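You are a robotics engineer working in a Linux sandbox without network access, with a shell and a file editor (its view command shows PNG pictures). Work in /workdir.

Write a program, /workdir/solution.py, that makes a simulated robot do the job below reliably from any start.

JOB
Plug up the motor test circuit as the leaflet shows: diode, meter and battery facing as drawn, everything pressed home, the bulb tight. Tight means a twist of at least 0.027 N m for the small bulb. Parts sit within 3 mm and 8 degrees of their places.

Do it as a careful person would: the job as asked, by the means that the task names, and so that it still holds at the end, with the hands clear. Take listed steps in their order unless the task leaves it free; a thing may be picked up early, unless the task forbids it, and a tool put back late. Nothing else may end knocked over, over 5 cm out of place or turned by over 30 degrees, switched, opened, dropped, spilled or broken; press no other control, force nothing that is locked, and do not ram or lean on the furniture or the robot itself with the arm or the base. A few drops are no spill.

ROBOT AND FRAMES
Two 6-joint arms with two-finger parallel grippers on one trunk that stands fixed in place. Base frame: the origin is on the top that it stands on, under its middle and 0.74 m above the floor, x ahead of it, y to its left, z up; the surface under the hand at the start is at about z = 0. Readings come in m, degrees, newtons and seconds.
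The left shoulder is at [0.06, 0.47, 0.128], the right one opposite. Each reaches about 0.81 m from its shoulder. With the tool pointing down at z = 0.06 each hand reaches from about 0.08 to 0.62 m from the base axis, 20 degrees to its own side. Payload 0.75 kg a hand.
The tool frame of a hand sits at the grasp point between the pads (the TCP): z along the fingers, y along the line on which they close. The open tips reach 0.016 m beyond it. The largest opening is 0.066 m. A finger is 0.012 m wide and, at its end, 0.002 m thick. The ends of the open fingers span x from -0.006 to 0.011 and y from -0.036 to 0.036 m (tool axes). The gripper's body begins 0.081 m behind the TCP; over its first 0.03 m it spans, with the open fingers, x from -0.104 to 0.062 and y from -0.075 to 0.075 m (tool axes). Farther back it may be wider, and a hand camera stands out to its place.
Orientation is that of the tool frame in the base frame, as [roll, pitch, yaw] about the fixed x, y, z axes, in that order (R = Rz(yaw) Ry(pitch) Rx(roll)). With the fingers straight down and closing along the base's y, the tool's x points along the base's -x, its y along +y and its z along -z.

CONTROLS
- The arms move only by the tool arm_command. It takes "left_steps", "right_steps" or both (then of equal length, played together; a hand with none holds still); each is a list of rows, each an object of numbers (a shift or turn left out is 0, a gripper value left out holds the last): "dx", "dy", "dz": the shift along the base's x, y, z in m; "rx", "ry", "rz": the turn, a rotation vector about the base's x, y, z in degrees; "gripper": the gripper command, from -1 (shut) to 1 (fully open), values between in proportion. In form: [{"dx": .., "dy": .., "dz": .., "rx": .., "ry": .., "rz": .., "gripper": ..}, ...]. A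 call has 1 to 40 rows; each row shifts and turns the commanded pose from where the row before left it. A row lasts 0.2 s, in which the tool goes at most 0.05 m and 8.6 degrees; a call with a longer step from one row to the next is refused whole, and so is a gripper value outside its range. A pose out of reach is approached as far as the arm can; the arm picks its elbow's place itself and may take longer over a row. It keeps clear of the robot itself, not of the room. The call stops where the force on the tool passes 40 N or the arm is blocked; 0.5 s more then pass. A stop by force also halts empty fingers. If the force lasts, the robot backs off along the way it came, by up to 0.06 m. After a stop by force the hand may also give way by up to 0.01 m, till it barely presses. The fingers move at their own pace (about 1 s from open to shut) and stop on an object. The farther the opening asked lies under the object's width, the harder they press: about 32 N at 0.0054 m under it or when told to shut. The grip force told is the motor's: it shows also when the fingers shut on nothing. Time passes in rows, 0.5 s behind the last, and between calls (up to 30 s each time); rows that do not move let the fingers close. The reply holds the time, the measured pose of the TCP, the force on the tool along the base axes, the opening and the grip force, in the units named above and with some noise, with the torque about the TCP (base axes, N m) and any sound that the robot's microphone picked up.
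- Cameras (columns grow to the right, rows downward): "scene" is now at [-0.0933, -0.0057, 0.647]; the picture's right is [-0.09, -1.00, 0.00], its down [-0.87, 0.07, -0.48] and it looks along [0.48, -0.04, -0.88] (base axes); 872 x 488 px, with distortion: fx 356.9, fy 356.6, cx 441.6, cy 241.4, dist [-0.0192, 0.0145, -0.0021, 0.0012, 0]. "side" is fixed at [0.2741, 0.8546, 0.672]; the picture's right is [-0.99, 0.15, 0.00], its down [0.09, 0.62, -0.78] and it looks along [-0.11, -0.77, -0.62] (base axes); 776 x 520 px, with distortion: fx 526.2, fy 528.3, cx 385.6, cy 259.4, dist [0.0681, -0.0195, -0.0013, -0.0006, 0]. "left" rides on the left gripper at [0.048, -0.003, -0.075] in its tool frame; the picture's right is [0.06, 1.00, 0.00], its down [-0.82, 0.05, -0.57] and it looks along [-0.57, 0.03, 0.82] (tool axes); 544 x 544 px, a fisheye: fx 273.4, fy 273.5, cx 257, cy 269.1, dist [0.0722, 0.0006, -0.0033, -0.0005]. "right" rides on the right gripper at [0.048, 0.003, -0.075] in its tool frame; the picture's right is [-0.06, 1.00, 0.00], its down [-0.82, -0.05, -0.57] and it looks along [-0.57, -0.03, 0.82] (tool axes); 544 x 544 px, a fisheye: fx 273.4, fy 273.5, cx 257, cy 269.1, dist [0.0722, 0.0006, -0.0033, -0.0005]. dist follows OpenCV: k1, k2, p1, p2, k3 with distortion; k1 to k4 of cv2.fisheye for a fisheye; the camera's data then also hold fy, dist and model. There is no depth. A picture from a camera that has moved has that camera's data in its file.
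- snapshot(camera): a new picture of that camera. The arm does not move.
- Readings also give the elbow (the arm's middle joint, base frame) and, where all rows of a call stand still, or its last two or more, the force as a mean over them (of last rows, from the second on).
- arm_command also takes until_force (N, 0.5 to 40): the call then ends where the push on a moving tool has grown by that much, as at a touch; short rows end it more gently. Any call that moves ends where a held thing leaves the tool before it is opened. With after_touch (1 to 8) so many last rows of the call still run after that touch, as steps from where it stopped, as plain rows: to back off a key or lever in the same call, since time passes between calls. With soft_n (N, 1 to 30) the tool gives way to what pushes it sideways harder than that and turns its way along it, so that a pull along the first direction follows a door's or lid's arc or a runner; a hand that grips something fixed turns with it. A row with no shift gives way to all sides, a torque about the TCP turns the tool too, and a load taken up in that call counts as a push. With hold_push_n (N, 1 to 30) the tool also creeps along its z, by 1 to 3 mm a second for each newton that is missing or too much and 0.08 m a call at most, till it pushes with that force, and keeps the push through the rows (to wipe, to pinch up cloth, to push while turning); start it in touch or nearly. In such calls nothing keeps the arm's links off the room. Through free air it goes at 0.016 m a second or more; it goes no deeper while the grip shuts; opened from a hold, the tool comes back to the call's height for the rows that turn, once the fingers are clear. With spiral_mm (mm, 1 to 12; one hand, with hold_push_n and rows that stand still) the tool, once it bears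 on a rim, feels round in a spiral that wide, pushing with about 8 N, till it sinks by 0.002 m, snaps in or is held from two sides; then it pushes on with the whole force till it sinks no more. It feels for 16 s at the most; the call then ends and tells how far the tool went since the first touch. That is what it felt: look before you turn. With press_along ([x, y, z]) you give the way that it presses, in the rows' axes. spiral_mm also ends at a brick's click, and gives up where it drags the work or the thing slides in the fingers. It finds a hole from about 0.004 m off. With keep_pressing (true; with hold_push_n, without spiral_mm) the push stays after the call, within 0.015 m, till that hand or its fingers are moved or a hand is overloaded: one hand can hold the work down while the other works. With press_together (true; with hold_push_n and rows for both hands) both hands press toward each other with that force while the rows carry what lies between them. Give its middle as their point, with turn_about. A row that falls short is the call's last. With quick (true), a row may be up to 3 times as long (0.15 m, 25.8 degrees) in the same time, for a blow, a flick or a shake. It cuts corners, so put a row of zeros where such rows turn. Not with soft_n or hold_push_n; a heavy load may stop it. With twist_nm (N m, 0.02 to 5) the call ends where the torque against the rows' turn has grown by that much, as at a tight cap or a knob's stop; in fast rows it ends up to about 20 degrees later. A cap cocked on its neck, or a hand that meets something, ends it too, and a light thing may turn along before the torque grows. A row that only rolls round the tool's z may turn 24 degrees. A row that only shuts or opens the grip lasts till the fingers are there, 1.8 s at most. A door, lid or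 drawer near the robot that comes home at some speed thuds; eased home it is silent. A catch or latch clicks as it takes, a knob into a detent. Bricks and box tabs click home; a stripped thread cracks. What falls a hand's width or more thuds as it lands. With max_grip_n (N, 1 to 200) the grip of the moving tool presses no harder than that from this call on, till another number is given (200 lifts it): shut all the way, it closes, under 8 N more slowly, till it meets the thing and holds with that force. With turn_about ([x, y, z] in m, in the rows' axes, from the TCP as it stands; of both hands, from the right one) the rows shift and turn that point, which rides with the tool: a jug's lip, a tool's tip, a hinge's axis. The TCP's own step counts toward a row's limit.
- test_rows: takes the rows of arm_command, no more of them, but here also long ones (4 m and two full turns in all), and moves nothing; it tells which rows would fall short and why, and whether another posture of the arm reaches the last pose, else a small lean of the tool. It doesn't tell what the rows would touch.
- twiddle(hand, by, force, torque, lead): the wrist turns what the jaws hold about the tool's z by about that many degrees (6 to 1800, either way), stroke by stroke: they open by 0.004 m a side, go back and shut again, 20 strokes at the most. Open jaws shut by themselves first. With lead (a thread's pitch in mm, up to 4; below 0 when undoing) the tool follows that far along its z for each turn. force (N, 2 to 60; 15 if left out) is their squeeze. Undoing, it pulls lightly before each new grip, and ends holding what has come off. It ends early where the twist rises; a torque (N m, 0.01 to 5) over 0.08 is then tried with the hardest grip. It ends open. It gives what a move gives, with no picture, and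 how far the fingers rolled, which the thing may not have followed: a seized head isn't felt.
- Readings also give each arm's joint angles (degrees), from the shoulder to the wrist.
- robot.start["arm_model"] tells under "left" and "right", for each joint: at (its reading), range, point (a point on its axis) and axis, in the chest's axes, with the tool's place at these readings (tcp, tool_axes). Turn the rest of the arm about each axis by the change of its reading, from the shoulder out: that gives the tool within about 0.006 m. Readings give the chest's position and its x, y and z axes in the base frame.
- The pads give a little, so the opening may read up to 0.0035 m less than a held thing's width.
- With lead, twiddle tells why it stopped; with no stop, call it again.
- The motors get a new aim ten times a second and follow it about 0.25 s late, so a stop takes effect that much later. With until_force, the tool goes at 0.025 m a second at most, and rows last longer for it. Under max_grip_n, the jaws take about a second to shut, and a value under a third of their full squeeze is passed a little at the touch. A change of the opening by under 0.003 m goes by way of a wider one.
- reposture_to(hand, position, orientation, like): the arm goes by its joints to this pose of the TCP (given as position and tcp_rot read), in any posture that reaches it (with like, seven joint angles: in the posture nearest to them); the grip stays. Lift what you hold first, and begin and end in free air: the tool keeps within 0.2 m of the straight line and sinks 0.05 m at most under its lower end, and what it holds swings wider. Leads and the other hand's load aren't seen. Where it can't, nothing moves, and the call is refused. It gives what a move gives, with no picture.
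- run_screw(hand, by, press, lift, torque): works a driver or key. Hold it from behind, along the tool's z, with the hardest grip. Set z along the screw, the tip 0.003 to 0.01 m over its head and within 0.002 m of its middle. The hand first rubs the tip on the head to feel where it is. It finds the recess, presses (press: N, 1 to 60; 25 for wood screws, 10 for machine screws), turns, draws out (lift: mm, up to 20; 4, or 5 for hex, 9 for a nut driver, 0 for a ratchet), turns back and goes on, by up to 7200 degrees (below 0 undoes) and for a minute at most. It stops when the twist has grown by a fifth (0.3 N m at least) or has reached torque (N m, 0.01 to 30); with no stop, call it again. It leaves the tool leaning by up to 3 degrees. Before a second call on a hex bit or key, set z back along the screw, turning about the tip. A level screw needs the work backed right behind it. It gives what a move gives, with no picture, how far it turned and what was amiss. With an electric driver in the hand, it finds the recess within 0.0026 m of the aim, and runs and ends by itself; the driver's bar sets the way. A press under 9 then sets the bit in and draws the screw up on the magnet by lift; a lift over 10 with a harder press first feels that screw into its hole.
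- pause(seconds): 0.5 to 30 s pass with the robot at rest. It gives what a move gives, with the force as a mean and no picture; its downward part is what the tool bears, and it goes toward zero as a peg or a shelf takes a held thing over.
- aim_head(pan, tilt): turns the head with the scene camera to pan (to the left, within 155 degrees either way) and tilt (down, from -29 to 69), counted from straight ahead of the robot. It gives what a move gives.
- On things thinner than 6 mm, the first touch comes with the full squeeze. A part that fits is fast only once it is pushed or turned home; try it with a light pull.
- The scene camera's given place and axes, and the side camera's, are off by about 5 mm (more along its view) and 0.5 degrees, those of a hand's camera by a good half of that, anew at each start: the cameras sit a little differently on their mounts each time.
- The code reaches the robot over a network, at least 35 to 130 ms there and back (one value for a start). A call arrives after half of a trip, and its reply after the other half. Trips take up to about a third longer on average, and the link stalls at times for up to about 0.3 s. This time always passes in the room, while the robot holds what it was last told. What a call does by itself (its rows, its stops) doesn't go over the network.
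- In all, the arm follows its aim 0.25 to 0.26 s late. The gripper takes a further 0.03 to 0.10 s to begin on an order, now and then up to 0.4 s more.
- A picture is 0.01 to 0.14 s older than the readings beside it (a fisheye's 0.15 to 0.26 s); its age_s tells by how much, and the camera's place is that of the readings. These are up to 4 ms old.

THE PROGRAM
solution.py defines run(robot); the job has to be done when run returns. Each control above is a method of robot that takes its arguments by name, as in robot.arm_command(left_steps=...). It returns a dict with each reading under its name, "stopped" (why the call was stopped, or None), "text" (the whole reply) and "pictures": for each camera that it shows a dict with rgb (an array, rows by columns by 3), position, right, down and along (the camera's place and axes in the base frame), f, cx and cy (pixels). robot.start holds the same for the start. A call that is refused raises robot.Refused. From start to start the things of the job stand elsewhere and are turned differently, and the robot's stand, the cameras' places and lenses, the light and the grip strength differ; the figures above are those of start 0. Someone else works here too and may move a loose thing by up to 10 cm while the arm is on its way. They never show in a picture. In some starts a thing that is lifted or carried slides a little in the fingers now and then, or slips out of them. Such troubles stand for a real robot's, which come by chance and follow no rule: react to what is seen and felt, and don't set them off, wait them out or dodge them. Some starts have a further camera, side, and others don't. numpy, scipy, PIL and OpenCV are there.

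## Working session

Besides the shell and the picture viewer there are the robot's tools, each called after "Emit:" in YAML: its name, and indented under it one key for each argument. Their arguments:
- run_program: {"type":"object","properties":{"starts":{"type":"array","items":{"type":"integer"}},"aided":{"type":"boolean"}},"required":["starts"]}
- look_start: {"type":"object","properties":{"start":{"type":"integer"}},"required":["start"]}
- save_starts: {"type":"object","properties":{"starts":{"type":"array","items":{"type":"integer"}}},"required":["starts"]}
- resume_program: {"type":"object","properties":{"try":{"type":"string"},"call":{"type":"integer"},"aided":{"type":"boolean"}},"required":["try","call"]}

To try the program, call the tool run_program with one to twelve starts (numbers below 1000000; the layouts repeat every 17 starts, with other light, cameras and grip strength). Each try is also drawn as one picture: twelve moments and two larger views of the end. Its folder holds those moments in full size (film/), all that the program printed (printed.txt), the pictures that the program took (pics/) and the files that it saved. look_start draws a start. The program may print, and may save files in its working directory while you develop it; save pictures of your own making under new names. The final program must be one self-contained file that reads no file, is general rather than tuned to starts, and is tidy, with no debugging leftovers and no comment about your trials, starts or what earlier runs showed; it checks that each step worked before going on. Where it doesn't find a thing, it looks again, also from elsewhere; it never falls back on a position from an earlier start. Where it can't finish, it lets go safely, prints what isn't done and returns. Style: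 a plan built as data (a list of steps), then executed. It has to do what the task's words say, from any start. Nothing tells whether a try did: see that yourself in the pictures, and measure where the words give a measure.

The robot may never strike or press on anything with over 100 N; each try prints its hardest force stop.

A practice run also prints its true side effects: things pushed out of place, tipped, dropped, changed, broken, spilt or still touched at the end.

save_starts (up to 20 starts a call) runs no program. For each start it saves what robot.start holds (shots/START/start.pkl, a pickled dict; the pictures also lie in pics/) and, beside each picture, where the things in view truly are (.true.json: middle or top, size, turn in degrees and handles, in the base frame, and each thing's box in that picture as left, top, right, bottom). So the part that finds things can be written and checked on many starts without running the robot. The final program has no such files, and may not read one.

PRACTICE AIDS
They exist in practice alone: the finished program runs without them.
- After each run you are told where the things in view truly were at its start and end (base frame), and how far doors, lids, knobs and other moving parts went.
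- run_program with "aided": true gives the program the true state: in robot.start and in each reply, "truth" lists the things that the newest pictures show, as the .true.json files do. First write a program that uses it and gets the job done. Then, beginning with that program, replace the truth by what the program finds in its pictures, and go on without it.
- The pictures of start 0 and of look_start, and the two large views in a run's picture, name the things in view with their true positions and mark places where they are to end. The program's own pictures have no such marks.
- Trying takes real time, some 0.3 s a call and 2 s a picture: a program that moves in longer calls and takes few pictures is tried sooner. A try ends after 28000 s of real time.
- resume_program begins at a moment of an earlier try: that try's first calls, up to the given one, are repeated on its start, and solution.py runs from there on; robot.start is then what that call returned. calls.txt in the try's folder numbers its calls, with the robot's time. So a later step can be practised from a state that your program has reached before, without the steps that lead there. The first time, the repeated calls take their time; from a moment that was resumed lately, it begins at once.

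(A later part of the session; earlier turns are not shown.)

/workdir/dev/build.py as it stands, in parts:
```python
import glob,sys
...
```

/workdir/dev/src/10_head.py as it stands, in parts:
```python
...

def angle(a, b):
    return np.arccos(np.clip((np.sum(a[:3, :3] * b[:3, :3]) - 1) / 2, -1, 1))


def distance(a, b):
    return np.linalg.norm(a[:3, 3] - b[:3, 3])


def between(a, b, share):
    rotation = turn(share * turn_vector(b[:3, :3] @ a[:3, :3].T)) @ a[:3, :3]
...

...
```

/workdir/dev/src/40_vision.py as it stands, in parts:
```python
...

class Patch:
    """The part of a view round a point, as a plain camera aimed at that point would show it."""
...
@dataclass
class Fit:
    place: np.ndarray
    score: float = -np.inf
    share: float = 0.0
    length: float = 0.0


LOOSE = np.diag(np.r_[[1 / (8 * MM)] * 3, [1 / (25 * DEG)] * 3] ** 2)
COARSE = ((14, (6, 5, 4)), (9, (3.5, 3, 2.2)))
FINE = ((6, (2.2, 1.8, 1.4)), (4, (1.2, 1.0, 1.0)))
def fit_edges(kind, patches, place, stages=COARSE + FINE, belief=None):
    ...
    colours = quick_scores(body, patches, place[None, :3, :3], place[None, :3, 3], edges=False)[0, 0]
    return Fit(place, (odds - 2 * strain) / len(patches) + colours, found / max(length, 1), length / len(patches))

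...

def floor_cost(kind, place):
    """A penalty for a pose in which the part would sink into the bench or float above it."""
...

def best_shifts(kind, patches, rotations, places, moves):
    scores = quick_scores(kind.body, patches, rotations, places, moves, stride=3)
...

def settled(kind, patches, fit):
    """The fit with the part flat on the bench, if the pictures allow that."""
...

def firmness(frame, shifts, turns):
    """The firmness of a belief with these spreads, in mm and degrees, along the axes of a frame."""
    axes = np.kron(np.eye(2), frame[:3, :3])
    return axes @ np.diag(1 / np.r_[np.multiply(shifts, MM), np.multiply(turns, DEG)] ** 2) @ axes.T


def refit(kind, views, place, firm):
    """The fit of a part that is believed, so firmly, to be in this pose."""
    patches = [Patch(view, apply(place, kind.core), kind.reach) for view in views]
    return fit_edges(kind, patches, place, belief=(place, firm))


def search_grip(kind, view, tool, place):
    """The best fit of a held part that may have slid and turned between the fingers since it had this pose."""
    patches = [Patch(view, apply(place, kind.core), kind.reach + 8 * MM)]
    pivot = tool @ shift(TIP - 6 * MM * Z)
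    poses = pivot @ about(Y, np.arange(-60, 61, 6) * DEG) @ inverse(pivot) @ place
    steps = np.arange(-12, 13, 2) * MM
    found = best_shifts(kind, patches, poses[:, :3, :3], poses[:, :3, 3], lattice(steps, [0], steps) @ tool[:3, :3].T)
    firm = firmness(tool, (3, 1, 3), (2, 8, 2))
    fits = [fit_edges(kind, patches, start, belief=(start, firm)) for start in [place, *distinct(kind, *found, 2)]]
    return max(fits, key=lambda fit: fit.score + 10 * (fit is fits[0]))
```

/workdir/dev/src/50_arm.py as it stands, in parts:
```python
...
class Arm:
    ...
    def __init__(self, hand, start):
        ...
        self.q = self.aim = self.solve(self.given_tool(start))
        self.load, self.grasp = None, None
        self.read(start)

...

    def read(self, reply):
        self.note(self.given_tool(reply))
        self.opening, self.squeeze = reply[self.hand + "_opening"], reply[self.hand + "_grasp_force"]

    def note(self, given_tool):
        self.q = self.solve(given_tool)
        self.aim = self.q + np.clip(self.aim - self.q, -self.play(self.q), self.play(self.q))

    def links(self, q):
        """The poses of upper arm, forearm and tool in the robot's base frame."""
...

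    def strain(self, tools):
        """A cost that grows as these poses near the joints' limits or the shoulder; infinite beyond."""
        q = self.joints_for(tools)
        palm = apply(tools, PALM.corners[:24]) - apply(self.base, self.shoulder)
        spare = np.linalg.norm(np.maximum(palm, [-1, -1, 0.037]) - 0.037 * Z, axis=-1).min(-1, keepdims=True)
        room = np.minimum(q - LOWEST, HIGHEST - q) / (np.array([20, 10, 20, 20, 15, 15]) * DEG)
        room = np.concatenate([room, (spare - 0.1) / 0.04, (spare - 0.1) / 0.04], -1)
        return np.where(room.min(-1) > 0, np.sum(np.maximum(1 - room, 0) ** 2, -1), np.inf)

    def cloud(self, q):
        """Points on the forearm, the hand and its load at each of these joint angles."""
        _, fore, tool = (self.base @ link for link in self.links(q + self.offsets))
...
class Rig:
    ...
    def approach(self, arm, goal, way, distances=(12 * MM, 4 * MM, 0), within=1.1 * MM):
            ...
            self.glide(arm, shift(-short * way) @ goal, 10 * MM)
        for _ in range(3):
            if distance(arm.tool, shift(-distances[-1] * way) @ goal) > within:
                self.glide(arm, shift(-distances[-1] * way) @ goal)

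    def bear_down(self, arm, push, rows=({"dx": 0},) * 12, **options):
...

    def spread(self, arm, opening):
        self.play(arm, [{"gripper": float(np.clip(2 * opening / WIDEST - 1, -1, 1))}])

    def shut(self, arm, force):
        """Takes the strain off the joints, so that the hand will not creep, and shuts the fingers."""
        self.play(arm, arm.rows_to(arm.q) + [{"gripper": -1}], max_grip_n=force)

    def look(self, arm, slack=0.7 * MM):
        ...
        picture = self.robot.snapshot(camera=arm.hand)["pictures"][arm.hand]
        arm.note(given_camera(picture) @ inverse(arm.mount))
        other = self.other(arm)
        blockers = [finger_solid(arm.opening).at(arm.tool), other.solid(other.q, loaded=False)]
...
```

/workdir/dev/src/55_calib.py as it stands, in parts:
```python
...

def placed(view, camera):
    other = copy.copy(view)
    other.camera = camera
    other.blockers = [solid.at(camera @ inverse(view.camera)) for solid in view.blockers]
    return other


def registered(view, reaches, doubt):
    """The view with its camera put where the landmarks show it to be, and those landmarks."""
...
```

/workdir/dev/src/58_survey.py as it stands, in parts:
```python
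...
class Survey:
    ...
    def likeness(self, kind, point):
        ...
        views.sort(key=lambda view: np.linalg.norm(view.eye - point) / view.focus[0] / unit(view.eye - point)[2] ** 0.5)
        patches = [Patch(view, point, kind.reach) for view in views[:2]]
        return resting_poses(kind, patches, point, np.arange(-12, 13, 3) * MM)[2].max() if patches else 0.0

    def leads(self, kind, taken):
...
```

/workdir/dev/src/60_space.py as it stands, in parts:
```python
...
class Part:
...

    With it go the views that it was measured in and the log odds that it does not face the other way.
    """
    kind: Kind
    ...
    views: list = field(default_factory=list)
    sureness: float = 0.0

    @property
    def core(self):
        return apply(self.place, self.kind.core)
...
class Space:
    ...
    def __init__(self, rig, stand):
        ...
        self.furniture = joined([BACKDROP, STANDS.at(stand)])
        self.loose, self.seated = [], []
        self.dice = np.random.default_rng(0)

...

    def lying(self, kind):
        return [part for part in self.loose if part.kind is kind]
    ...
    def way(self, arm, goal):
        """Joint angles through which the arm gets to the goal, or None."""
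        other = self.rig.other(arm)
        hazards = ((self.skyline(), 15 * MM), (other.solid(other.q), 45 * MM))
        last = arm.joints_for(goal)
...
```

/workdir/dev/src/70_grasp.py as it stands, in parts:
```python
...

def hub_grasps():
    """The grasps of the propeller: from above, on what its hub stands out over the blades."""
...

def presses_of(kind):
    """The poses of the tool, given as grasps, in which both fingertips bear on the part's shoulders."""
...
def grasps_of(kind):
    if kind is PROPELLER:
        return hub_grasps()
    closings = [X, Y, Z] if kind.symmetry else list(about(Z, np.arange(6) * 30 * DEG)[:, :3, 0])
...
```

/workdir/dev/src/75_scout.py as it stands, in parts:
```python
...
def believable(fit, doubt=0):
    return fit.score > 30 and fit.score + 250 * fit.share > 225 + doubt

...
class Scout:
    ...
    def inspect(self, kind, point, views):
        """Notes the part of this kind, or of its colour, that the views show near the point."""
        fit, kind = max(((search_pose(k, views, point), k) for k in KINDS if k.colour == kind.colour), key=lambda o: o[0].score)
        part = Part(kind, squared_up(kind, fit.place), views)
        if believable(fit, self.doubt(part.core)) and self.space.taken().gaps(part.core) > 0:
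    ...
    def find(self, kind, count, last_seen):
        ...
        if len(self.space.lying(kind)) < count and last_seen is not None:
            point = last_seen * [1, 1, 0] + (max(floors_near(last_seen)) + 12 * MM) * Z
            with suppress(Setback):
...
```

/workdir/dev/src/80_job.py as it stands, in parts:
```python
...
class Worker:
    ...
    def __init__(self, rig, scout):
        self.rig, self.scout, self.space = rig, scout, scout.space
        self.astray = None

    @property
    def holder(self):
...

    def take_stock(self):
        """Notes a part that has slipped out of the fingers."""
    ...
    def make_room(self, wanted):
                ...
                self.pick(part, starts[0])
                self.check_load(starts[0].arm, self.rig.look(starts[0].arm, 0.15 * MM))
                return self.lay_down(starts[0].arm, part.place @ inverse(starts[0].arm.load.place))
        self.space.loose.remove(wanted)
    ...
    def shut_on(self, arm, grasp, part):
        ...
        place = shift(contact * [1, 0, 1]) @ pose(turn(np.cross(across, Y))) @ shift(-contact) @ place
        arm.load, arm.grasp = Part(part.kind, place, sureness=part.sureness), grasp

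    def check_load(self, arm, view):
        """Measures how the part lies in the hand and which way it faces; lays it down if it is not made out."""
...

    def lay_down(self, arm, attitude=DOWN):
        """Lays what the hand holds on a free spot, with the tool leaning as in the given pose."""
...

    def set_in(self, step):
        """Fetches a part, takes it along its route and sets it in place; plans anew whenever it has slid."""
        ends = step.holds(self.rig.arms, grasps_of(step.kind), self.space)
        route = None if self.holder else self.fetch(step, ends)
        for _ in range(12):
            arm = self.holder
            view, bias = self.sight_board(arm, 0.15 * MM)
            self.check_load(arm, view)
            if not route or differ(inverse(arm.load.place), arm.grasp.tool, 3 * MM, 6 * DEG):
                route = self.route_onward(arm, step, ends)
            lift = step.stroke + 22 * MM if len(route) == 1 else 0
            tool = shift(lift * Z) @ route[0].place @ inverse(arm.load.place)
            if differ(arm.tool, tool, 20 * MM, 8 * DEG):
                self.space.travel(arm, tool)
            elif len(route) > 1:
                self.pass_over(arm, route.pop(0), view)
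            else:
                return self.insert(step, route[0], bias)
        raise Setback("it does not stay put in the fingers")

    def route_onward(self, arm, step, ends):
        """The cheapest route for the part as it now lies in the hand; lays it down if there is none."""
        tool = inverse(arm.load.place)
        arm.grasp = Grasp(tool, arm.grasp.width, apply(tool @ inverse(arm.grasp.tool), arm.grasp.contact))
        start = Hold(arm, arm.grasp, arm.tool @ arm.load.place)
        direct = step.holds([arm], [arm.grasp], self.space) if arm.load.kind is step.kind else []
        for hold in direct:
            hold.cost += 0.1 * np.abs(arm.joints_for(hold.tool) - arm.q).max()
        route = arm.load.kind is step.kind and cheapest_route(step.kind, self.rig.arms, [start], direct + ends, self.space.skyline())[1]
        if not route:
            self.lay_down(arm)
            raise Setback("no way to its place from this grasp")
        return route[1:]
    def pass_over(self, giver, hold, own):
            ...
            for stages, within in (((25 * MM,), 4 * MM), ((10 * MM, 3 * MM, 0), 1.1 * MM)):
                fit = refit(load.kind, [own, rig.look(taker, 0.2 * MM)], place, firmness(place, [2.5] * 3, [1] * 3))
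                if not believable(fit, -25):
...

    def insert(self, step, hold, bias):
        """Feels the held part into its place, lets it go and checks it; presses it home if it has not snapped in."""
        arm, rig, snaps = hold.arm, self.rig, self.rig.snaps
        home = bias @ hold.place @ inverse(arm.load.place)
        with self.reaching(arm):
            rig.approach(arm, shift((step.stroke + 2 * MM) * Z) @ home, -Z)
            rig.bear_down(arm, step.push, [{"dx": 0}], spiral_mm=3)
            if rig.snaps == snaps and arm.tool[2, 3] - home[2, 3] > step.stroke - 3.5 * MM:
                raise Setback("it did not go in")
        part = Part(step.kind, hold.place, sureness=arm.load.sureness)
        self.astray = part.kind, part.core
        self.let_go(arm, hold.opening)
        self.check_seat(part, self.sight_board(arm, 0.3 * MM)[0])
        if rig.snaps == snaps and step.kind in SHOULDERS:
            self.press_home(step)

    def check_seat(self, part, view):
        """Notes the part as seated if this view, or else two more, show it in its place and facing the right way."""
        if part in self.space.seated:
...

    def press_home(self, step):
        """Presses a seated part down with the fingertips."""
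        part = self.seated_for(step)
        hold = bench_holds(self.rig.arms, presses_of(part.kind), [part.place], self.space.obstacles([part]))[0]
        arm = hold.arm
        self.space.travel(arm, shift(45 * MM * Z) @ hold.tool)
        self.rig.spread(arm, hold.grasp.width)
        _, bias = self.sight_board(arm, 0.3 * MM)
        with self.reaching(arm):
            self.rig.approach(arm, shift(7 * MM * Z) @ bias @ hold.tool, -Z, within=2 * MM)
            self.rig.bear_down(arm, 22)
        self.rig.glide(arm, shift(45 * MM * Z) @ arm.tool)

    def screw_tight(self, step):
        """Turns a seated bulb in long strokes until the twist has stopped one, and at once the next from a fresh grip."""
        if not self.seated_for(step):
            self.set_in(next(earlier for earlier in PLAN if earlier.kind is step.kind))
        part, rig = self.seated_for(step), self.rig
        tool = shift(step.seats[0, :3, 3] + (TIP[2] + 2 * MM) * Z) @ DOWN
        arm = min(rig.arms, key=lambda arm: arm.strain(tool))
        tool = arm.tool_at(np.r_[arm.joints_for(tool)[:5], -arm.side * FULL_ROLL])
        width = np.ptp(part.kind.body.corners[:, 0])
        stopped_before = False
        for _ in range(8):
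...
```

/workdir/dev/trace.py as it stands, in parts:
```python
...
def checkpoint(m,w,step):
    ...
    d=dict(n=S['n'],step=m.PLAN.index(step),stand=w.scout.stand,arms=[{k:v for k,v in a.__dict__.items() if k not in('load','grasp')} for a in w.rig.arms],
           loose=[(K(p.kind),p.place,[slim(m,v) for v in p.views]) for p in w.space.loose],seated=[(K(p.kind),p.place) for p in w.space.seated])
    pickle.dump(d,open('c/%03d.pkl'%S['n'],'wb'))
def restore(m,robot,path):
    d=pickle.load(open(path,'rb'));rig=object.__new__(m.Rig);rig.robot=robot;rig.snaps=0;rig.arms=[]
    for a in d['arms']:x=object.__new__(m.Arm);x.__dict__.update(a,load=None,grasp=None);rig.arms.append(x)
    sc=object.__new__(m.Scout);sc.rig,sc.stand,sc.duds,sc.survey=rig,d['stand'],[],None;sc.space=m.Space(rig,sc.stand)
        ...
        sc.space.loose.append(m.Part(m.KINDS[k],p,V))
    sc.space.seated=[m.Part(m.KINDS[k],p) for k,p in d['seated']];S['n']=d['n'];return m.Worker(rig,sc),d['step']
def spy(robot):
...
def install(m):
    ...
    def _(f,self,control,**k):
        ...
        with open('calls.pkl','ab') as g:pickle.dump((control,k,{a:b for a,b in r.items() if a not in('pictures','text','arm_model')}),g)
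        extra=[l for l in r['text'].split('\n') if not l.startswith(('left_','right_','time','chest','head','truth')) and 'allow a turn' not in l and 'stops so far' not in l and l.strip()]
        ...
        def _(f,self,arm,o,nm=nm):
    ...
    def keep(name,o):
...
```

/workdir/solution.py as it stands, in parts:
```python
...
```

```bash
cd /workdir/dev; cp -r src src_old3; python3 - <<'E'
import re
def sub(f,a,b):
    p='src/'+f;s=open(p).read();assert s.count(a)==1,(f,a,s.count(a));open(p,'w').write(s.replace(a,b))
def cut(f,a,b,new):
    p='src/'+f;s=open(p).read();i=s.index(a);j=s.index(b,i) if b else len(s);open(p,'w').write(s[:i]+new+s[j:])

# ---- vision
sub('40_vision.py','''    share: float = 0.0
    length: float = 0.0
''','''    share: float = 0.0

    @property
    def merit(self):
        return self.score + 250 * self.share
''')
sub('40_vision.py','''class Fit:
''','''class Fit:
    """A pose, the log odds of it by the pictures, and the share of the outline that they show there."""
''')
sub('40_vision.py',', found / max(length, 1), length / len(patches))',', found / max(length, 1))')
cut('40_vision.py','def floor_cost(','def best_shifts(','''def floors_near(ground, point):
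    """The heights of the surfaces that a part near this point may lie on."""
    spots = point * [1, 1, 0] + lattice([-0.015, 0, 0.015], [-0.015, 0, 0.015], [0])
    return {round(1 - ground.hits(spot + Z, spot[None]).min(), 3) for spot in spots}


''')
cut('40_vision.py','def settled(',None,'''def firmness(frame, shifts, turns):
    """The firmness of a belief with these spreads, in mm and degrees, along the axes of a frame."""
    axes = np.kron(np.eye(2), frame[:3, :3])
    return axes @ np.diag(1 / np.r_[np.multiply(shifts, MM), np.multiply(turns, DEG)] ** 2) @ axes.T


class Search:
    """The search for the pose of a part that lies on the ground near a point, in any attitude."""

    def __init__(self, kind, views, point, ground):
        self.kind, self.point, self.ground = kind, point, ground.near(point, 0.08)
        self.patches = [Patch(view, point, kind.reach) for view in views]

    def resting_poses(self, steps):
        """For each way in which the part can lie flat: its rotation, best place and score."""
        kind, found = self.kind, []
        lowest = np.min(kind.body.corners @ kind.resting[:, 2].T, 0)
        for floor in floors_near(self.ground, self.point):
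            places = np.c_[self.point[:2] - (kind.resting @ kind.core)[:, :2], floor - lowest]
            found.append(best_shifts(kind, self.patches, kind.resting, places, lattice(steps, steps, [0])))
        return [np.concatenate(column) for column in zip(*found)]

    def leaning_poses(self, steps):
        """The same for the likeliest of all other attitudes, round the spot that has most of the part's colour."""
        kind, points = self.kind, self.point + lattice(steps, steps, steps)
        colour = sum(sample(p.blobs(kind), p.pixels(apply(inverse(p.frame), points))) for p in self.patches)
        blob = points[np.argmax(colour - 100 * (self.ground.gaps(points) < 3 * MM))]
        rotations, places = kind.attitudes, blob - kind.attitudes @ kind.core
        for keep, step in ((500, 3.5 * MM), (150, 2.5 * MM), (None, 1.2 * MM)):
            moves = step * (lattice(*[[-1, 0, 1]] * 3) if len(rotations) < 600 else np.r_[np.eye(3), -np.eye(3), [0 * Z]])
            rotations, places, scores = best_shifts(kind, self.patches, rotations, places, moves)
            best = np.argsort(-scores)[:keep]
            rotations, places, scores = rotations[best], places[best], scores[best]
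        return rotations, places, scores

    def grounded_score(self, fit):
        """The score of a fit, less a penalty if the part would sink into the ground or float above it."""
        gap = self.ground.gaps(apply(fit.place, self.kind.body.cloud)).min()
        return fit.score - min(1.2 * max(abs(gap) / MM - 2, 0) ** 2, 60)

    def settled(self, fit):
        """The fit with the part flat on the ground, if the pictures allow that."""
        kind, ups = self.kind, self.kind.resting[:, 2]
        rolls = not kind.symmetry and abs(fit.place[2, 2]) < 0.3
        up = unit(fit.place[2, :3] * [1, 1, 0]) if rolls else ups[np.argmax(ups @ fit.place[2, :3])]
        core = apply(fit.place, kind.core)
        flat = shift(core) @ pose(turn(np.cross(fit.place[:3, :3] @ up, Z))) @ shift(-core) @ fit.place
        gap = min((apply(flat, kind.body.corners)[:, 2].min() - floor for floor in floors_near(self.ground, core)), key=abs)
        if up @ fit.place[2, :3] < np.cos(14 * DEG) or abs(gap) > 7 * MM:
            return fit
        flat = shift(-gap * Z) @ flat
        level = fit_edges(kind, self.patches, flat, COARSE[1:] + FINE, (flat, firmness(np.eye(4), (8, 8, 0.25), (0.3, 0.3, 25))))
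        level.score += 20
        return max(fit, level, key=lambda f: f.score)

    def best(self):
        kind, steps = self.kind, np.arange(-12, 13, 2) * MM
        starts = distinct(kind, *self.resting_poses(steps), 6) + distinct(kind, *self.leaning_poses(steps), 6)
        fits = [fit_edges(kind, self.patches, start, COARSE[1:] + FINE) for start in starts]
        first = max(fits, key=self.grounded_score).place @ shift(kind.core)
        quarters = [about(axis, k * 90 * DEG) for axis in np.eye(3) for k in (1, 2, 3)]
        fits += [fit_edges(kind, self.patches, first @ quarter @ shift(-kind.core)) for quarter in quarters
                 if not alike(kind, np.eye(4), quarter, DEG)]
        best = max(map(self.settled, sorted(fits, key=self.grounded_score)[-6:]), key=self.grounded_score)
        return Fit(best.place, self.grounded_score(best), best.share)


def refit(kind, views, place, firm):
    """The fit of a part that is believed, so firmly, to be in this pose."""
    patches = [Patch(view, apply(place, kind.core), kind.reach) for view in views]
    return fit_edges(kind, patches, place, belief=(place, firm))


def search_slid(kind, view, tool, place):
    """The best fit of a held part, supposing that it has slid and turned between the fingers since it had this pose."""
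    patches = [Patch(view, apply(place, kind.core), kind.reach + 8 * MM)]
    pivot = tool @ shift(TIP - 6 * MM * Z)
    poses = pivot @ about(Y, np.arange(-60, 61, 6) * DEG) @ inverse(pivot) @ place
    steps = np.arange(-12, 13, 2) * MM
    found = best_shifts(kind, patches, poses[:, :3, :3], poses[:, :3, 3], lattice(steps, [0], steps) @ tool[:3, :3].T)
    firm = firmness(tool, (3, 1, 3), (2, 8, 2))
    return max((fit_edges(kind, patches, start, belief=(start, firm)) for start in [place, *distinct(kind, *found, 2)]),
               key=lambda fit: fit.merit)


def search_offered(kind, own, view, place):
    """The fit of a part that the other hand's own view shows in this pose; the arms may be some millimetres at odds."""
    patch = Patch(view, apply(place, kind.core), kind.reach)
    steps = np.arange(-10, 11) * MM
    moves = lattice(steps, steps, [0]) @ patch.frame[:3, :3].T
    best = moves[quick_scores(kind.body, [patch], place[None, :3, :3], place[None, :3, 3], moves).argmax()]
    firm = firmness(place, [2.5] * 3, [1] * 3)
    return max((refit(kind, [placed(own, move @ own.camera), view], move @ place, firm) for move in shift([0 * Z, best])),
               key=lambda fit: fit.merit)


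''')
placed='''def placed(view, camera):
    other = copy.copy(view)
    other.camera = camera
    other.blockers = [solid.at(camera @ inverse(view.camera)) for solid in view.blockers]
    return other


'''
sub('55_calib.py',placed,'')
sub('40_vision.py','class Patch:',placed+'class Patch:')

# ---- arm
cut('50_arm.py','    def read(self, reply):','    def links(','''    def read(self, reply):
        self.q = self.solve(self.given_tool(reply))
        self.aim = self.q + np.clip(self.aim - self.q, -self.play(self.q), self.play(self.q))
        self.opening = reply[self.hand + "_opening"]

''')
sub('50_arm.py','        arm.note(given_camera(picture) @ inverse(arm.mount))\n','')
sub('50_arm.py','''        self.load, self.grasp = None, None
''','''        self.load, self.grasp, self.mishaps = None, None, []
''')
cut('50_arm.py','    def strain(','    def cloud(','''    def strain(self, tools):
        """A cost that grows as these poses near the joints' limits, the shoulder or an earlier mishap."""
        q = self.joints_for(tools)
        palm = apply(tools, PALM.corners[:24]) - apply(self.base, self.shoulder)
        spare = np.linalg.norm(np.maximum(palm, [-1, -1, 0.037]) - 0.037 * Z, axis=-1).min(-1, keepdims=True)
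        room = np.minimum(q - LOWEST, HIGHEST - q) / (np.array([20, 10, 20, 20, 15, 15]) * DEG)
        room = np.concatenate([room, (spare - 0.1) / 0.04, (spare - 0.1) / 0.04], -1)
        mishaps = sum((distance(tools, tool) < 25 * MM) & (angle(tools, tool) < 25 * DEG) for tool in self.mishaps)
        return np.where(room.min(-1) > 0, np.sum(np.maximum(1 - room, 0) ** 2, -1) + 2 * mishaps, np.inf)

''')
cut('10_head.py','def angle(','def between(','''def angle(a, b):
    return np.arccos(np.clip((np.sum(a[..., :3, :3] * b[..., :3, :3], (-2, -1)) - 1) / 2, -1, 1))


def distance(a, b):
    return np.linalg.norm(a[..., :3, 3] - b[..., :3, 3], axis=-1)


''')
cut('50_arm.py','    def spread(','    def shut(','''    def spread(self, arm, opening):
        rows = [{"gripper": float(np.clip(2 * opening / WIDEST - 1, -1, 1))}]
        if all(self.call("arm_command", **{arm.hand + "_steps": rows})["stopped"] for _ in range(3)):
            raise Setback(f"the {arm.hand} fingers are held up")

''')
sub('50_arm.py','''        for _ in range(3):
            if distance(arm.tool, shift(-distances[-1] * way) @ goal) > within:
                self.glide(arm, shift(-distances[-1] * way) @ goal)
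''','''        goal = shift(-distances[-1] * way) @ goal
        for most in (14 * MM, 9 * MM, 6 * MM):
            if distance(arm.tool, goal) > most:
                raise Setback(f"the {arm.hand} hand is held up")
            if distance(arm.tool, goal) > within:
                self.glide(arm, goal)
''')

# ---- survey, space
sub('58_survey.py','''        patches = [Patch(view, point, kind.reach) for view in views[:2]]
        return resting_poses(kind, patches, point, np.arange(-12, 13, 3) * MM)[2].max() if patches else 0.0
''','''        return Search(kind, views[:2], point, FIXTURE).resting_poses(np.arange(-12, 13, 3) * MM)[2].max() if views else 0.0
''')
sub('60_space.py','''    With it go the views that it was measured in and the log odds that it does not face the other way.
''','''    With it go the views that it was measured in, the log odds that it does not face the other way,
    its pose in the hand when it was last known to move there, and whether it has snapped home.
''')
sub('60_space.py','''    sureness: float = 0.0
''','''    sureness: float = 0.0
    anchor: np.ndarray = None
    home: bool = False
''')
sub('60_space.py','''        self.loose, self.seated = [], []
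''','''        self.loose, self.seated, self.errand = [], [], None
''')
sub('60_space.py','''    def lying(self, kind):''','''    def ground(self):
        return joined([FIXTURE, *[part.solid for part in self.seated]])

    def lying(self, kind):''')
sub('60_space.py','''        other = self.rig.other(arm)
        if not other.load''','''        other, self.errand = self.rig.other(arm), (arm, goal)
        if not other.load''')

# ---- grasps
cut('70_grasp.py','def hub_grasps','def presses_of','''def propeller_grasps():
    """Grasps from above, with one finger on the tip of a blade and the other in the notch between the other two."""
    tip, notch = 34.4 * MM, 17 * MM
    grasps = []
    for bearing, depth, lean in itertools.product((0, 120, 240), (-3, 1.4), (0, -15, 15)):
        middle = about(Z, bearing * DEG) @ shift([(tip - notch) / 2, 0, depth * MM])
        tools = products(middle, about(Z, [np.pi / 2, -np.pi / 2]), DOWN, about(Y, lean * DEG), shift(-TIP))
        grasps += [Grasp(tool, tip + notch, middle[:3, 3] + (3.75 - depth) * MM * Z, (depth > 0) + abs(lean) / 30) for tool in tools]
    return grasps


''')
sub('70_grasp.py','return hub_grasps()','return propeller_grasps()')

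# ---- scout
sub('75_scout.py','fit.score + 250 * fit.share > 225','fit.merit > 225')
sub('75_scout.py','''        fit, kind = max(((search_pose(k, views, point), k) for k in KINDS if k.colour == kind.colour), key=lambda o: o[0].score)
''','''        fits = [(Search(k, views, point, self.space.ground()).best(), k) for k in KINDS if k.colour == kind.colour]
        fit, kind = max(fits, key=lambda found: found[0].score)
''')
sub('75_scout.py','max(floors_near(last_seen))','max(floors_near(self.space.ground(), last_seen))')

# ---- job
cut('80_job.py','        self.astray = None\n\n    @property','    def take_stock','''        self.astray, self.setbacks = None, 0

    @property
    def holder(self):
        return next((arm for arm in self.rig.arms if arm.load), None)

    def carry_out(self, step):
        """Tries a step until it has worked; the planning shies from each pose that it went wrong at."""
        for arm in self.rig.arms:
            arm.mishaps.clear()
        for self.setbacks in range(ATTEMPTS):
            try:
                return step.action(self, step)
            except Setback as setback:
                print(f"{step.kind.name}: {setback}")
                arm, tool = self.space.errand
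                arm.mishaps.append(tool)
                self.take_stock()
        raise Setback(f"the {step.kind.name} could not be dealt with")

''')
sub('80_job.py','''                self.check_load(starts[0].arm, self.rig.look(starts[0].arm, 0.15 * MM))
''','''                self.measure_load(starts[0].arm, self.rig.look(starts[0].arm, 0.15 * MM))
''')
sub('80_job.py','Part(part.kind, place, sureness=part.sureness), grasp','Part(part.kind, place, sureness=part.sureness, anchor=place), grasp')
cut('80_job.py','    def check_load(','    def lay_down(','''    def measure_load(self, arm, view):
        """Measures how the part lies in the hand and which way it faces; tells whether it is made out there."""
        load, tool = arm.load, view.camera @ inverse(arm.eye)
        firm = firmness(tool, (1.5, 1, 1.5), (1.5, 0.7, 1.5))
        fit = refit(load.kind, [view], tool @ load.anchor, firm)
        slid = search_slid(load.kind, view, tool, tool @ load.anchor)
        if slid.merit > fit.merit + 65:
            fit, load.anchor = slid, inverse(tool) @ slid.place
        if load.kind.symmetry == 1:
            other = refit(load.kind, [view], fit.place @ HALF_TURN, firm)
            load.sureness += fit.score - other.score
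            if load.sureness < 0:
                fit, load.anchor, load.sureness = other, inverse(tool) @ other.place, -load.sureness
        made_out = believable(fit, -25) and abs(arm.opening - arm.grasp.width) < 4.5 * MM
        if made_out:
            load.place = inverse(tool) @ fit.place
        return made_out

''')
cut('80_job.py','    def set_in(','    def route_onward(','''    def set_in(self, step):
        """Sees to it that a part sits in the step's place and, if it is one that snaps in, that it is home."""
        if self.holder and self.setbacks % 4 == 0:
            self.lay_down(self.holder)
        if not self.seated_for(step):
            self.bring(step)
        if step.kind in SHOULDERS and not self.seated_for(step).home:
            self.press_home(step)

    def bring(self, step):
        """Fetches a part, takes it along its route and sets it in place; plans anew whenever it has slid."""
        ends = step.holds(self.rig.arms, grasps_of(step.kind), self.space)
        route = None if self.holder else self.fetch(step, ends)
        for _ in range(12):
            arm = self.holder
            view, bias = self.sight_board(arm, 0.15 * MM)
            if not self.measure_load(arm, view):
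                self.lay_down(arm)
                raise Setback("it is not in the hand as it was")
            if not route or differ(inverse(arm.load.place), arm.grasp.tool, 3 * MM, 6 * DEG):
                route = self.route_onward(arm, step, ends)
            lift = step.stroke + 22 * MM if len(route) == 1 else 0
            tool = shift(lift * Z) @ route[0].place @ inverse(arm.load.place)
            if differ(arm.tool, tool, 20 * MM, 8 * DEG):
                self.space.travel(arm, tool)
            elif len(route) > 1:
                self.pass_over(arm, route.pop(0), view)
            else:
                return self.insert(step, route[0], bias)
        raise Setback("it does not stay put in the fingers")

''')
sub('80_job.py','fit = refit(load.kind, [own, rig.look(taker, 0.2 * MM)], place, firmness(place, [2.5] * 3, [1] * 3))','fit = search_offered(load.kind, own, rig.look(taker, 0.2 * MM), place)')
cut('80_job.py','    def insert(','    def check_seat(','''    def insert(self, step, hold, bias):
        """Feels the held part into its place, lets it go and checks it."""
        arm, rig, snaps = hold.arm, self.rig, self.rig.snaps
        load, seat = arm.load, bias @ hold.place
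        with self.reaching(arm):
            rig.approach(arm, shift((step.stroke + 2 * MM) * Z) @ seat @ inverse(load.place), -Z)
            rig.bear_down(arm, step.push, [{"dx": 0}], spiral_mm=min(3 + self.setbacks, 5))
            if rig.snaps == snaps:
                self.measure_load(arm, rig.look(arm, 0.15 * MM))
                off = inverse(seat) @ arm.tool @ load.place
                if off[2, 3] > step.stroke - 3.5 * MM or np.hypot(*off[:2, 3]) > 7 * MM or off[2, 2] < np.cos(18 * DEG):
                    raise Setback("it did not go in")
        part = Part(step.kind, hold.place, sureness=load.sureness, home=rig.snaps > snaps)
        self.astray = part.kind, part.core
        self.let_go(arm, hold.opening)
        self.check_seat(part, self.sight_board(arm, 0.3 * MM)[0])

''')
cut('80_job.py','    def press_home(','    def screw_tight(','''    def press_home(self, step):
        """Presses a seated part down with the fingertips; harder and harder while it has not snapped home."""
        part, rig = self.seated_for(step), self.rig
        holds = bench_holds(rig.arms, presses_of(part.kind), [part.place], self.space.obstacles([part])) if part else []
        if not holds:
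            raise Setback("it cannot be pressed")
        arm, tool = holds[0].arm, holds[0].tool
        self.space.travel(arm, shift(45 * MM * Z) @ tool)
        rig.spread(arm, holds[0].grasp.width)
        _, bias = self.sight_board(arm, 0.3 * MM)
        for push in (22, 27, 30):
            snaps = rig.snaps
            with self.reaching(arm):
                rig.approach(arm, shift(7 * MM * Z) @ bias @ tool, -Z, within=2 * MM)
                rig.bear_down(arm, push)
            rig.glide(arm, shift(45 * MM * Z) @ tool)
            view, bias = self.sight_board(arm, 0.3 * MM)
            part.home |= rig.snaps > snaps
            if part.home:
                return
        self.check_seat(part, view)

''')
E
grep -n "\.squeeze\|\.length\|search_pose\|search_grip\|check_load\|floor_cost" src/* trace.py | cut -c1-140; grep "glide" ../runs/020_start*/trace.txt | awk '{print}' | python3 -c "
import sys,re,numpy as np
R=[]
for l in sys.stdin:
    m=re.search(r'glide (\w+) (\d+) err \[(.*?)\]',l);R.append((int(m[2]),np.linalg.norm([float(x) for x in m[3].split()]),l[8:110]))
for lo,hi in((0,3),(3,6),(6,12),(12,200)):
    e=np.array([r[1] for r in R if lo<=r[0]<hi]);print(lo,hi,len(e),np.percentile(e,[50,90,99,100]).round(1))
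for r in R:
    if r[1]>6:print(r[2])
"
```

```text
src/40_vision.py:194:        self.points, out, self.rim, self.length, self.colour = (a[shown] for a in outline)
src/40_vision.py:236:        return rows, target, total / (total + 0.15) * self.length * np.where(self.rim, 1, 0.5) / (blur ** 2 * 2)
src/40_vision.py:243:        rim = self.length * self.rim
src/40_vision.py:244:        return self.length @ np.log(floor + 5 * found), rim @ np.minimum(found / 0.3, 1), rim.sum()
src/80_job.py:118:        self.rig.shut(arm, part.kind.squeeze)
src/80_job.py:304:                rig.shut(arm, part.kind.squeeze)
trace.py:84:            T={x:x.tool for x in self.arms};f(self,arm,o);log('  '+nm,arm.hand,'%.1f -> %.1f'%(o*(1000 if o<1 else 1),arm.openin
trace.py:87:    @wrap(m,'search_pose')
trace.py:95:        log(' refit #%d'%i,kind.name,'moved',err(m,b.place@m.shift(kind.core),place@m.shift(kind.core)),'score %.0f share %.2f l
trace.py:97:    @wrap(m,'search_grip')
trace.py:100:        log(' inhand #%d'%i,kind.name,'moved(tool)',err(m,b.place@m.shift(kind.core),place@m.shift(kind.core),tool),'score %.0f
0 3 117 [1.3 2.7 3.4 4.3]
3 6 190 [1.1 2.9 5.1 7.8]
6 12 180 [1.3 4.1 6.6 7.7]
12 200 299 [ 2.1  7.5 15.  23.1]
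020_start1/trace.txt:163 288.3   glide left 55 err [ 1.1 -0.2  7.9] [-0.5 -0.3  0.1] dq [-0.07, -0.59,
020_start1/trace.txt:186 319.2   glide left 70 err [-1.7 -2.9  5.1] [-0.9 -0.3 -0.2] dq [0.34, 0.05, -
020_start1/trace.txt:196 338.9   glide right 55 err [ 0.1 -2.9  6.3] [ 0.6  0.  -0.5] dq [-0.13, -1.27
020_start1/trace.txt:259 441.1   glide left 5 err [ 1.2 -1.8  7.5] [-0.7 -0.2  0.1] dq [-0.07, -0.22, 
020_start1/trace.txt:263 462.2   glide left 21 err [-0.4 -0.7 -7.4] [0.3 0.7 1.5] dq [-0.14, 1.3, -1.1
020_start1/trace.txt:272 488.3   glide left 14 err [ 0.  -1.9 -8.1] [-0.   0.6 -0.8] dq [-0.19, 0.61, 
020_start1/trace.txt:289 538.7   glide left 19 err [ 1.8  0.7 -7.7] [0.4 0.4 1.1] dq [-0.28, 0.91, -0.
020_start1/trace.txt:298 563.6   glide left 12 err [  0.6  -2.  -10.9] [-0.3  0.3  0.4] dq [-0.14, 0.7
020_start1/trace.txt:302 567.3   glide left 6 err [-0.3 -2.6  6.5] [-0.8 -0.   0. ] dq [0.03, -0.09, -
020_start1/trace.txt:309 590.5   glide left 23 err [ 1.  -0.1 -7.9] [0.2 0.3 0.1] dq [-0.18, 0.43, 0.6
020_start1/trace.txt:316 613.6   glide left 16 err [ 3.7 -0.5 -9.3] [0.2 0.3 1.3] dq [-0.44, 1.32, -0.
020_start1/trace.txt:327 642.2   glide left 24 err [-1.2 -3.3 -9. ] [-0.1  0.5  0.1] dq [-0.0, 1.22, -
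020_start1/trace.txt:336 667.8   glide left 15 err [ 2.6 -0.6 -8. ] [ 0.4  0.7 -0.2] dq [-0.46, 0.95, 
020_start2/trace.txt:258 472.7   glide left 15 err [ 0.1  2.2 -7. ] [ 0.5  0.3 -0.1] dq [-0.14, -0.17,
020_start2/trace.txt:266 483.1   glide left 55 err [ 0.3 -1.6  7.8] [-1.2 -0.4 -0. ] dq [-0.01, -0.74,
020_start2/trace.txt:301 553.0   glide right 26 err [-0.3 -6.7 -5.9] [-0.6  0.3 -0.9] dq [-0.36, -0.27
020_start2/trace.txt:358 660.2   glide left 8 err [-2.1  1.2 -5.5] [ 0.8  0.4 -0.1] dq [0.13, 0.49, 0.
020_start2/trace.txt:363 674.3   glide left 55 err [-0.4  0.7  6.8] [-0.6 -0.4 -0. ] dq [0.02, -0.99, 
020_start2/trace.txt:494 915.3   glide left 28 err [ -0.6   2.7 -10.2] [1.1 0.5 0.4] dq [-0.08, 0.59, 
020_start2/trace.txt:524 982.5   glide left 40 err [-0.1  0.4  7. ] [-0.7 -0.3  0.1] dq [-0.02, -0.94,
020_start2/trace.txt:532 996.3   glide left 45 err [ -0.2  -0.  -16.9] [0.4 0.2 0.2] dq [0.03, 0.64, 2
020_start2/trace.txt:565 1056.0   glide left 55 err [ 0.5 -1.4  9.4] [-1.  -0.3 -0.1] dq [-0.02, -0.66
020_start2/trace.txt:578 1075.6   glide left 11 err [-1.4  2.2 -7.2] [0.6 0.  0. ] dq [0.14, 0.13, 1.1
020_start2/trace.txt:591 1107.7   glide right 47 err [  2.2  -2.1 -13.8] [-1.1  0.6  0.1] dq [-0.23, 1
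020_start2/trace.txt:642 1191.0   glide left 55 err [-0.2  0.1  6.4] [-0.3 -0.5 -0. ] dq [0.11, -0.67,
020_start2/trace.txt:654 1206.1   glide right 45 err [-3.1 -4.1 -5.9] [-1.3  1.   0. ] dq [-0.03, 0.84
020_start3/trace.txt:193 329.9   glide left 55 err [ 0.9 -2.7 10.1] [-0.9 -0.5 -0. ] dq [0.06, -0.5, -
020_start3/trace.txt:199 345.1   glide right 32 err [-1.6 -3.1 -4.9] [-0.4  0.2 -0.2] dq [0.1, -0.31, 
020_start3/trace.txt:266 443.9   glide left 8 err [-1.1  1.6 -6.2] [0.3 0.5 0.2] dq [-0.03, -0.0, 1.11
020_start3/trace.txt:271 453.4   glide left 55 err [-0.4 -1.1  7.7] [-0.6 -0.2  0. ] dq [0.05, -0.5, -
020_start3/trace.txt:284 475.7   glide right 45 err [ -1.1  -2.3 -15.7] [-0.9  0.8  0.1] dq [-0.09, 1.
020_start3/trace.txt:302 510.9   glide right 14 err [ 4.8 -4.1  1.4] [ 0.2 -0.5 -0.9] dq [-0.65, -0.45
020_start3/trace.txt:303 512.3   glide right 12 err [10.6 -6.7  1.3] [ 0.2 -0.3 -1.7] dq [-1.34, -0.41
020_start3/trace.txt:304 513.6   glide right 14 err [10.8 -3.9 -0.8] [-0.2  0.1 -1.5] dq [-1.15, 0.19,
020_start3/trace.txt:310 520.3   glide right 65 err [-20.5  10.    3.4] [1.2 1.  2.9] dq [2.5, -0.02, 
020_start3/trace.txt:399 666.7   glide left 55 err [-0.2 -0.4  6.7] [-0.3 -0.5 -0.2] dq [0.1, -0.46, -
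020_start3/trace.txt:438 732.5   glide left 55 err [-0.3 -0.3  7.2] [-0.6 -0.3  0. ] dq [0.03, -0.7, -
020_start3/trace.txt:469 780.0   glide left 45 err [  1.7  -0.5 -13.8] [ 0.3 -0.  -0.1] dq [-0.02, 0.9
020_start3/trace.txt:504 841.9   glide right 55 err [-0.4  0.1  6.3] [ 0.7 -0.5  0. ] dq [0.03, -0.84,
020_start3/trace.txt:514 860.6   glide left 45 err [ -0.7  -1.1 -14.4] [ 0.   0.3 -0.3] dq [0.04, 0.71
020_start3/trace.txt:532 899.8   glide left 55 err [0.9 0.7 6.4] [-0.5 -0.6  0.4] dq [0.01, -0.71, 0.0
020_start3/trace.txt:561 974.9   glide left 32 err [-0.7  2.1 -8.6] [1.1 0.9 0.3] dq [-0.12, 0.91, 0.0
020_start3/trace.txt:572 1002.3   glide left 29 err [-0.9  1.3 -6. ] [ 0.5  0.3 -0. ] dq [0.01, 0.27, 
020_start3/trace.txt:587 1027.1   glide left 45 err [  0.6  -0.8 -13.4] [0.3 0.2 0. ] dq [-0.0, 0.93, 
020_start4/trace.txt:284 509.9   glide left 9 err [-0.4  3.3 -5.2] [ 0.5 -0.  -0.2] dq [-0.07, -0.36, 
020_start4/trace.txt:290 524.9   glide left 55 err [-0.3  0.6  8.1] [-0.8 -0.6  0. ] dq [0.02, -1.29, 
020_start4/trace.txt:300 544.5   glide right 45 err [  0.4  -2.1 -14.8] [-1.   0.4  0. ] dq [-0.06, 1.
020_start4/trace.txt:330 589.1   glide left 14 err [-0.1  2.3 -6.2] [0.6 0.2 0.3] dq [-0.03, 0.12, 0.8
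020_start4/trace.txt:335 599.1   glide left 55 err [-0.7 -1.1  8.2] [-0.6 -0.1  0.1] dq [0.08, -0.52, 
020_start4/trace.txt:409 733.3   glide left 55 err [-0.6  0.7  6.4] [-0.7 -0.4 -0.2] dq [0.06, -1.02, 
020_start4/trace.txt:445 819.8   glide left 40 err [-0.5  0.7  6.6] [-0.5 -0.2  0.4] dq [0.01, -0.83, 
020_start4/trace.txt:457 840.5   glide left 40 err [ 0.1 -0.7  6.1] [-0.6 -0.2  0.4] dq [-0.01, -0.43,
020_start4/trace.txt:465 854.1   glide left 45 err [  0.8   1.6 -14.7] [0.4 0.3 0. ] dq [-0.18, 0.4, 2
020_start4/trace.txt:527 967.0   glide left 55 err [-0.4 -1.5  9.2] [-1.1 -0.3 -0. ] dq [0.05, -0.71, 
020_start4/trace.txt:586 1066.2   glide right 45 err [-1.4 -3.7 -6. ] [-1.2  0.4 -0.1] dq [0.12, 0.81,
```

```bash
cd /workdir/dev; python3 - <<'E'
def sub(f,a,b):
    p=f;s=open(p).read();assert s.count(a)==1,(f,a,s.count(a));open(p,'w').write(s.replace(a,b))
def cut(f,a,b,new):
    p=f;s=open(p).read();i=s.index(a);j=s.index(b,i) if b else len(s);open(p,'w').write(s[:i]+new+s[j:])
cut('src/80_job.py','''        _, bias = self.sight_board(arm, 0.3 * MM)
        for push''','    def screw_tight','''        for push in (22, 27, 30):
            snaps, (_, bias) = rig.snaps, self.sight_board(arm, 0.3 * MM)
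            with self.reaching(arm):
                rig.approach(arm, shift(7 * MM * Z) @ bias @ tool, -Z, within=2 * MM)
                rig.bear_down(arm, push)
            rig.glide(arm, shift(55 * MM * Z) @ arm.tool)
            part.home |= rig.snaps > snaps
            if part.home:
                return
        self.check_seat(part, self.sight_board(arm, 0.3 * MM)[0])

''')
sub('trace.py',"arm.squeeze,'moved'","'moved'")
cut('trace.py',"    @wrap(m,'search_pose')","    @wrap(m.Survey,'leads')",'''    @wrap(m.Search,'best')
    def _(f,self):
        kind,views,point=self.kind,[p.view for p in self.patches],self.point
        t=time.process_time();b=f(self);i=show(m,'search',kind,b.place,views,'%d %.2f'%(max(b.score,-999),b.share))
        log(' search #%d'%i,kind.name,'at',m.apply(b.place,kind.core)*1000,'tilt %.0f'%np.degrees(np.arccos(np.clip(b.place[2,2],-1,1))),'score %.0f share %.2f'%(b.score,b.share),'cpu %.1f'%(time.process_time()-t))
        keep('search',(kind.name,[slim(m,v) for v in views],point,b.place));return b
    @wrap(m,'refit')
    def _(f,kind,views,place,firm,*a,**k):
        b=f(kind,views,place,firm,*a,**k)
        if S.get('quiet'):return b
        i=show(m,'refit',kind,b.place,views,'%d %.2f'%(max(b.score,-999),b.share))
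        log(' refit #%d'%i,kind.name,'moved',err(m,b.place@m.shift(kind.core),place@m.shift(kind.core)),'score %.0f share %.2f'%(b.score,b.share))
        keep('refit',(kind.name,[slim(m,v) for v in views],place,firm,b.place));return b
    @wrap(m,'search_offered')
    def _(f,kind,own,view,place):
        S['quiet']=1;b=f(kind,own,view,place);S['quiet']=0;i=show(m,'offer',kind,b.place,[view],'%d %.2f'%(max(b.score,-999),b.share))
        log(' offered #%d'%i,kind.name,'moved',err(m,b.place@m.shift(kind.core),place@m.shift(kind.core)),'score %.0f share %.2f'%(b.score,b.share))
        keep('offer',(kind.name,[slim(m,v) for v in(own,view)],place,b.place));return b
    @wrap(m,'search_slid')
    def _(f,kind,view,tool,place):
        b=f(kind,view,tool,place);S['slid']=b;return b
    @wrap(m.Worker,'measure_load')
    def _(f,self,arm,view):
        L=arm.load;kind=L.kind;tool=view.camera@m.inverse(arm.eye);A=tool@L.anchor;old=L.anchor;S['quiet']=1;r=f(self,arm,view);S['quiet']=0;P=tool@L.place;s=S['slid'];C=m.shift(kind.core)
        h=m.fit_edges(kind,[m.Patch(view,m.apply(P,kind.core),kind.reach)],P,m.FINE[1:],(P,m.LOOSE*1e4))
        i=show(m,'grip',kind,P,[view],'%d %.2f'%(max(h.score,-999),h.share))
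        log(' inhand #%d'%i,kind.name,r,'SLID' if L.anchor is not old else '','moved(tool)',err(m,P@C,A@C,tool),'score %.0f share %.2f'%(h.score,h.share),'alt',err(m,s.place@C,A@C,tool),'%+.0f'%(s.merit-h.merit),'sure %.0f'%L.sureness)
        keep('grip',(kind.name,[slim(m,view)],tool,A,P));return r
''')
sub('trace.py',"    def init(self,*a):old(self,*a);log('SETBACK',*a)\n","""    def init(self,*a):
        old(self,*a);log('SETBACK',*a);S['setbacks']=S.get('setbacks',0)+1
        if S['setbacks']>S.get('most',12) or S['t']>S.get('until',1900):S['most']=S['until']=1e9;raise RuntimeError('dev abort')
""")
sub('trace.py',"seated=[(K(p.kind),p.place) for p in w.space.seated]","seated=[(K(p.kind),p.place) for p in w.space.seated]")
sub('trace.py',"x.__dict__.update(a,load=None,grasp=None)","x.__dict__.update(a,load=None,grasp=None,mishaps=[])")
sub('trace.py',"[m.Part(m.KINDS[k],p) for k,p in d['seated']]","[m.Part(m.KINDS[k],p,home=True) for k,p in d['seated']]")
sub('trace.py',"and 'stops so far' not in l and l.strip()]","and 'stops so far' not in l and l.strip()];extra=[e.replace('it sank and bears again, or is held from two sides','sank').replace('tool went since the first touch','went') for e in extra]")
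E
python3 build.py; python3 -c "import sol"; grep -n "=====.*knob" -A14 ../runs/020_start3/trace.txt | cut -c1-330 | head -24; grep "=====" ../runs/020_start2/trace.txt ../runs/020_start4/trace.txt| grep -i "propeller\|motor"
```

```text
807:668 1202.8 ===== set_in knob 2 3 cpu 109 wall 2133
808-668 1202.8  route knob 135 10548 cost 5.4 l/w22/l44/c0.7+3.5/g6.5 l/w22/l45/c0.7+1.2/g6.5
809-669 1211.7   follow left 4 q [ -31.   -9.  152.   45.   67. -144.] err [-1.   1.7 -1. ] [ 0.1 -0.3  0. ]
810-670 1212.7   spread left 34.6 -> 35.0 0.0 moved [-0.4 -0.1 -0.4] [0. 0. 0.]
811-671 1212.7  refit #150 knob moved [ 0.2  1.9 -0.5] [0.8 0.1 0.8] score 122 share 0.90 len 121
812-671 1212.7  refit #151 knob moved [ 0.2  1.2 -0.9] [1.1 0.2 0.2] score 110 share 0.86 len 89
813-672 1213.9    ! arm_command ["left hand out of reach, approached as far as the arm can: row 2 (row 2: the arm would meet the robot's body; short by 0.008 m and 0.0 degrees)"]
814-672 1213.9 SETBACK the left arm was stopped: out of reach
815-673 1215.3   spread left 41.0 -> 40.7 0.2 moved [-0.  -0.1 -0. ] [0. 0. 0.]
816-674 1216.1   glide left 4 err [-0.4  0.1 -0.7] [-0.2 -0.1  0.2] dq [-0.3, 0.17, 0.21, 0.23, -0.07, -0.51]
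817-675 1218.9   spread left 66.0 -> 65.7 0.1 moved [1.1 0.4 0.6] [0. 0. 0.]
818-676 1221.7   follow left 2 q [   4.  -18.  136.   17.   71. -123.] err [-0.6 -0.5 -0.8] [-0.1  0.1 -0. ]
819-678 1225.2   follow left 3 q [  41.  -15.  131.  -13.   76. -134.] err [ 0.3 -1.   1. ] [0.2 0.2 0.3]
820-679 1225.2  search #152 link at [-89.8 382.7   0.7] tilt 74 score -41 share 0.40 cpu 0.9
821-679 1225.2  search #153 knob at [-87.9 389.4  10.7] tilt 90 score 114 share 0.80 cpu 0.5
../runs/020_start2/trace.txt:608 1132.1 ===== set_in motor 0 1 cpu 113 wall 2054
../runs/020_start2/trace.txt:643 1191.0 ===== set_in propeller 0 1 cpu 119 wall 2172
../runs/020_start4/trace.txt:557 1015.8 ===== set_in motor 0 1 cpu 107 wall 1790
../runs/020_start4/trace.txt:575 1051.0 ===== set_in propeller 0 1 cpu 112 wall 1870
```

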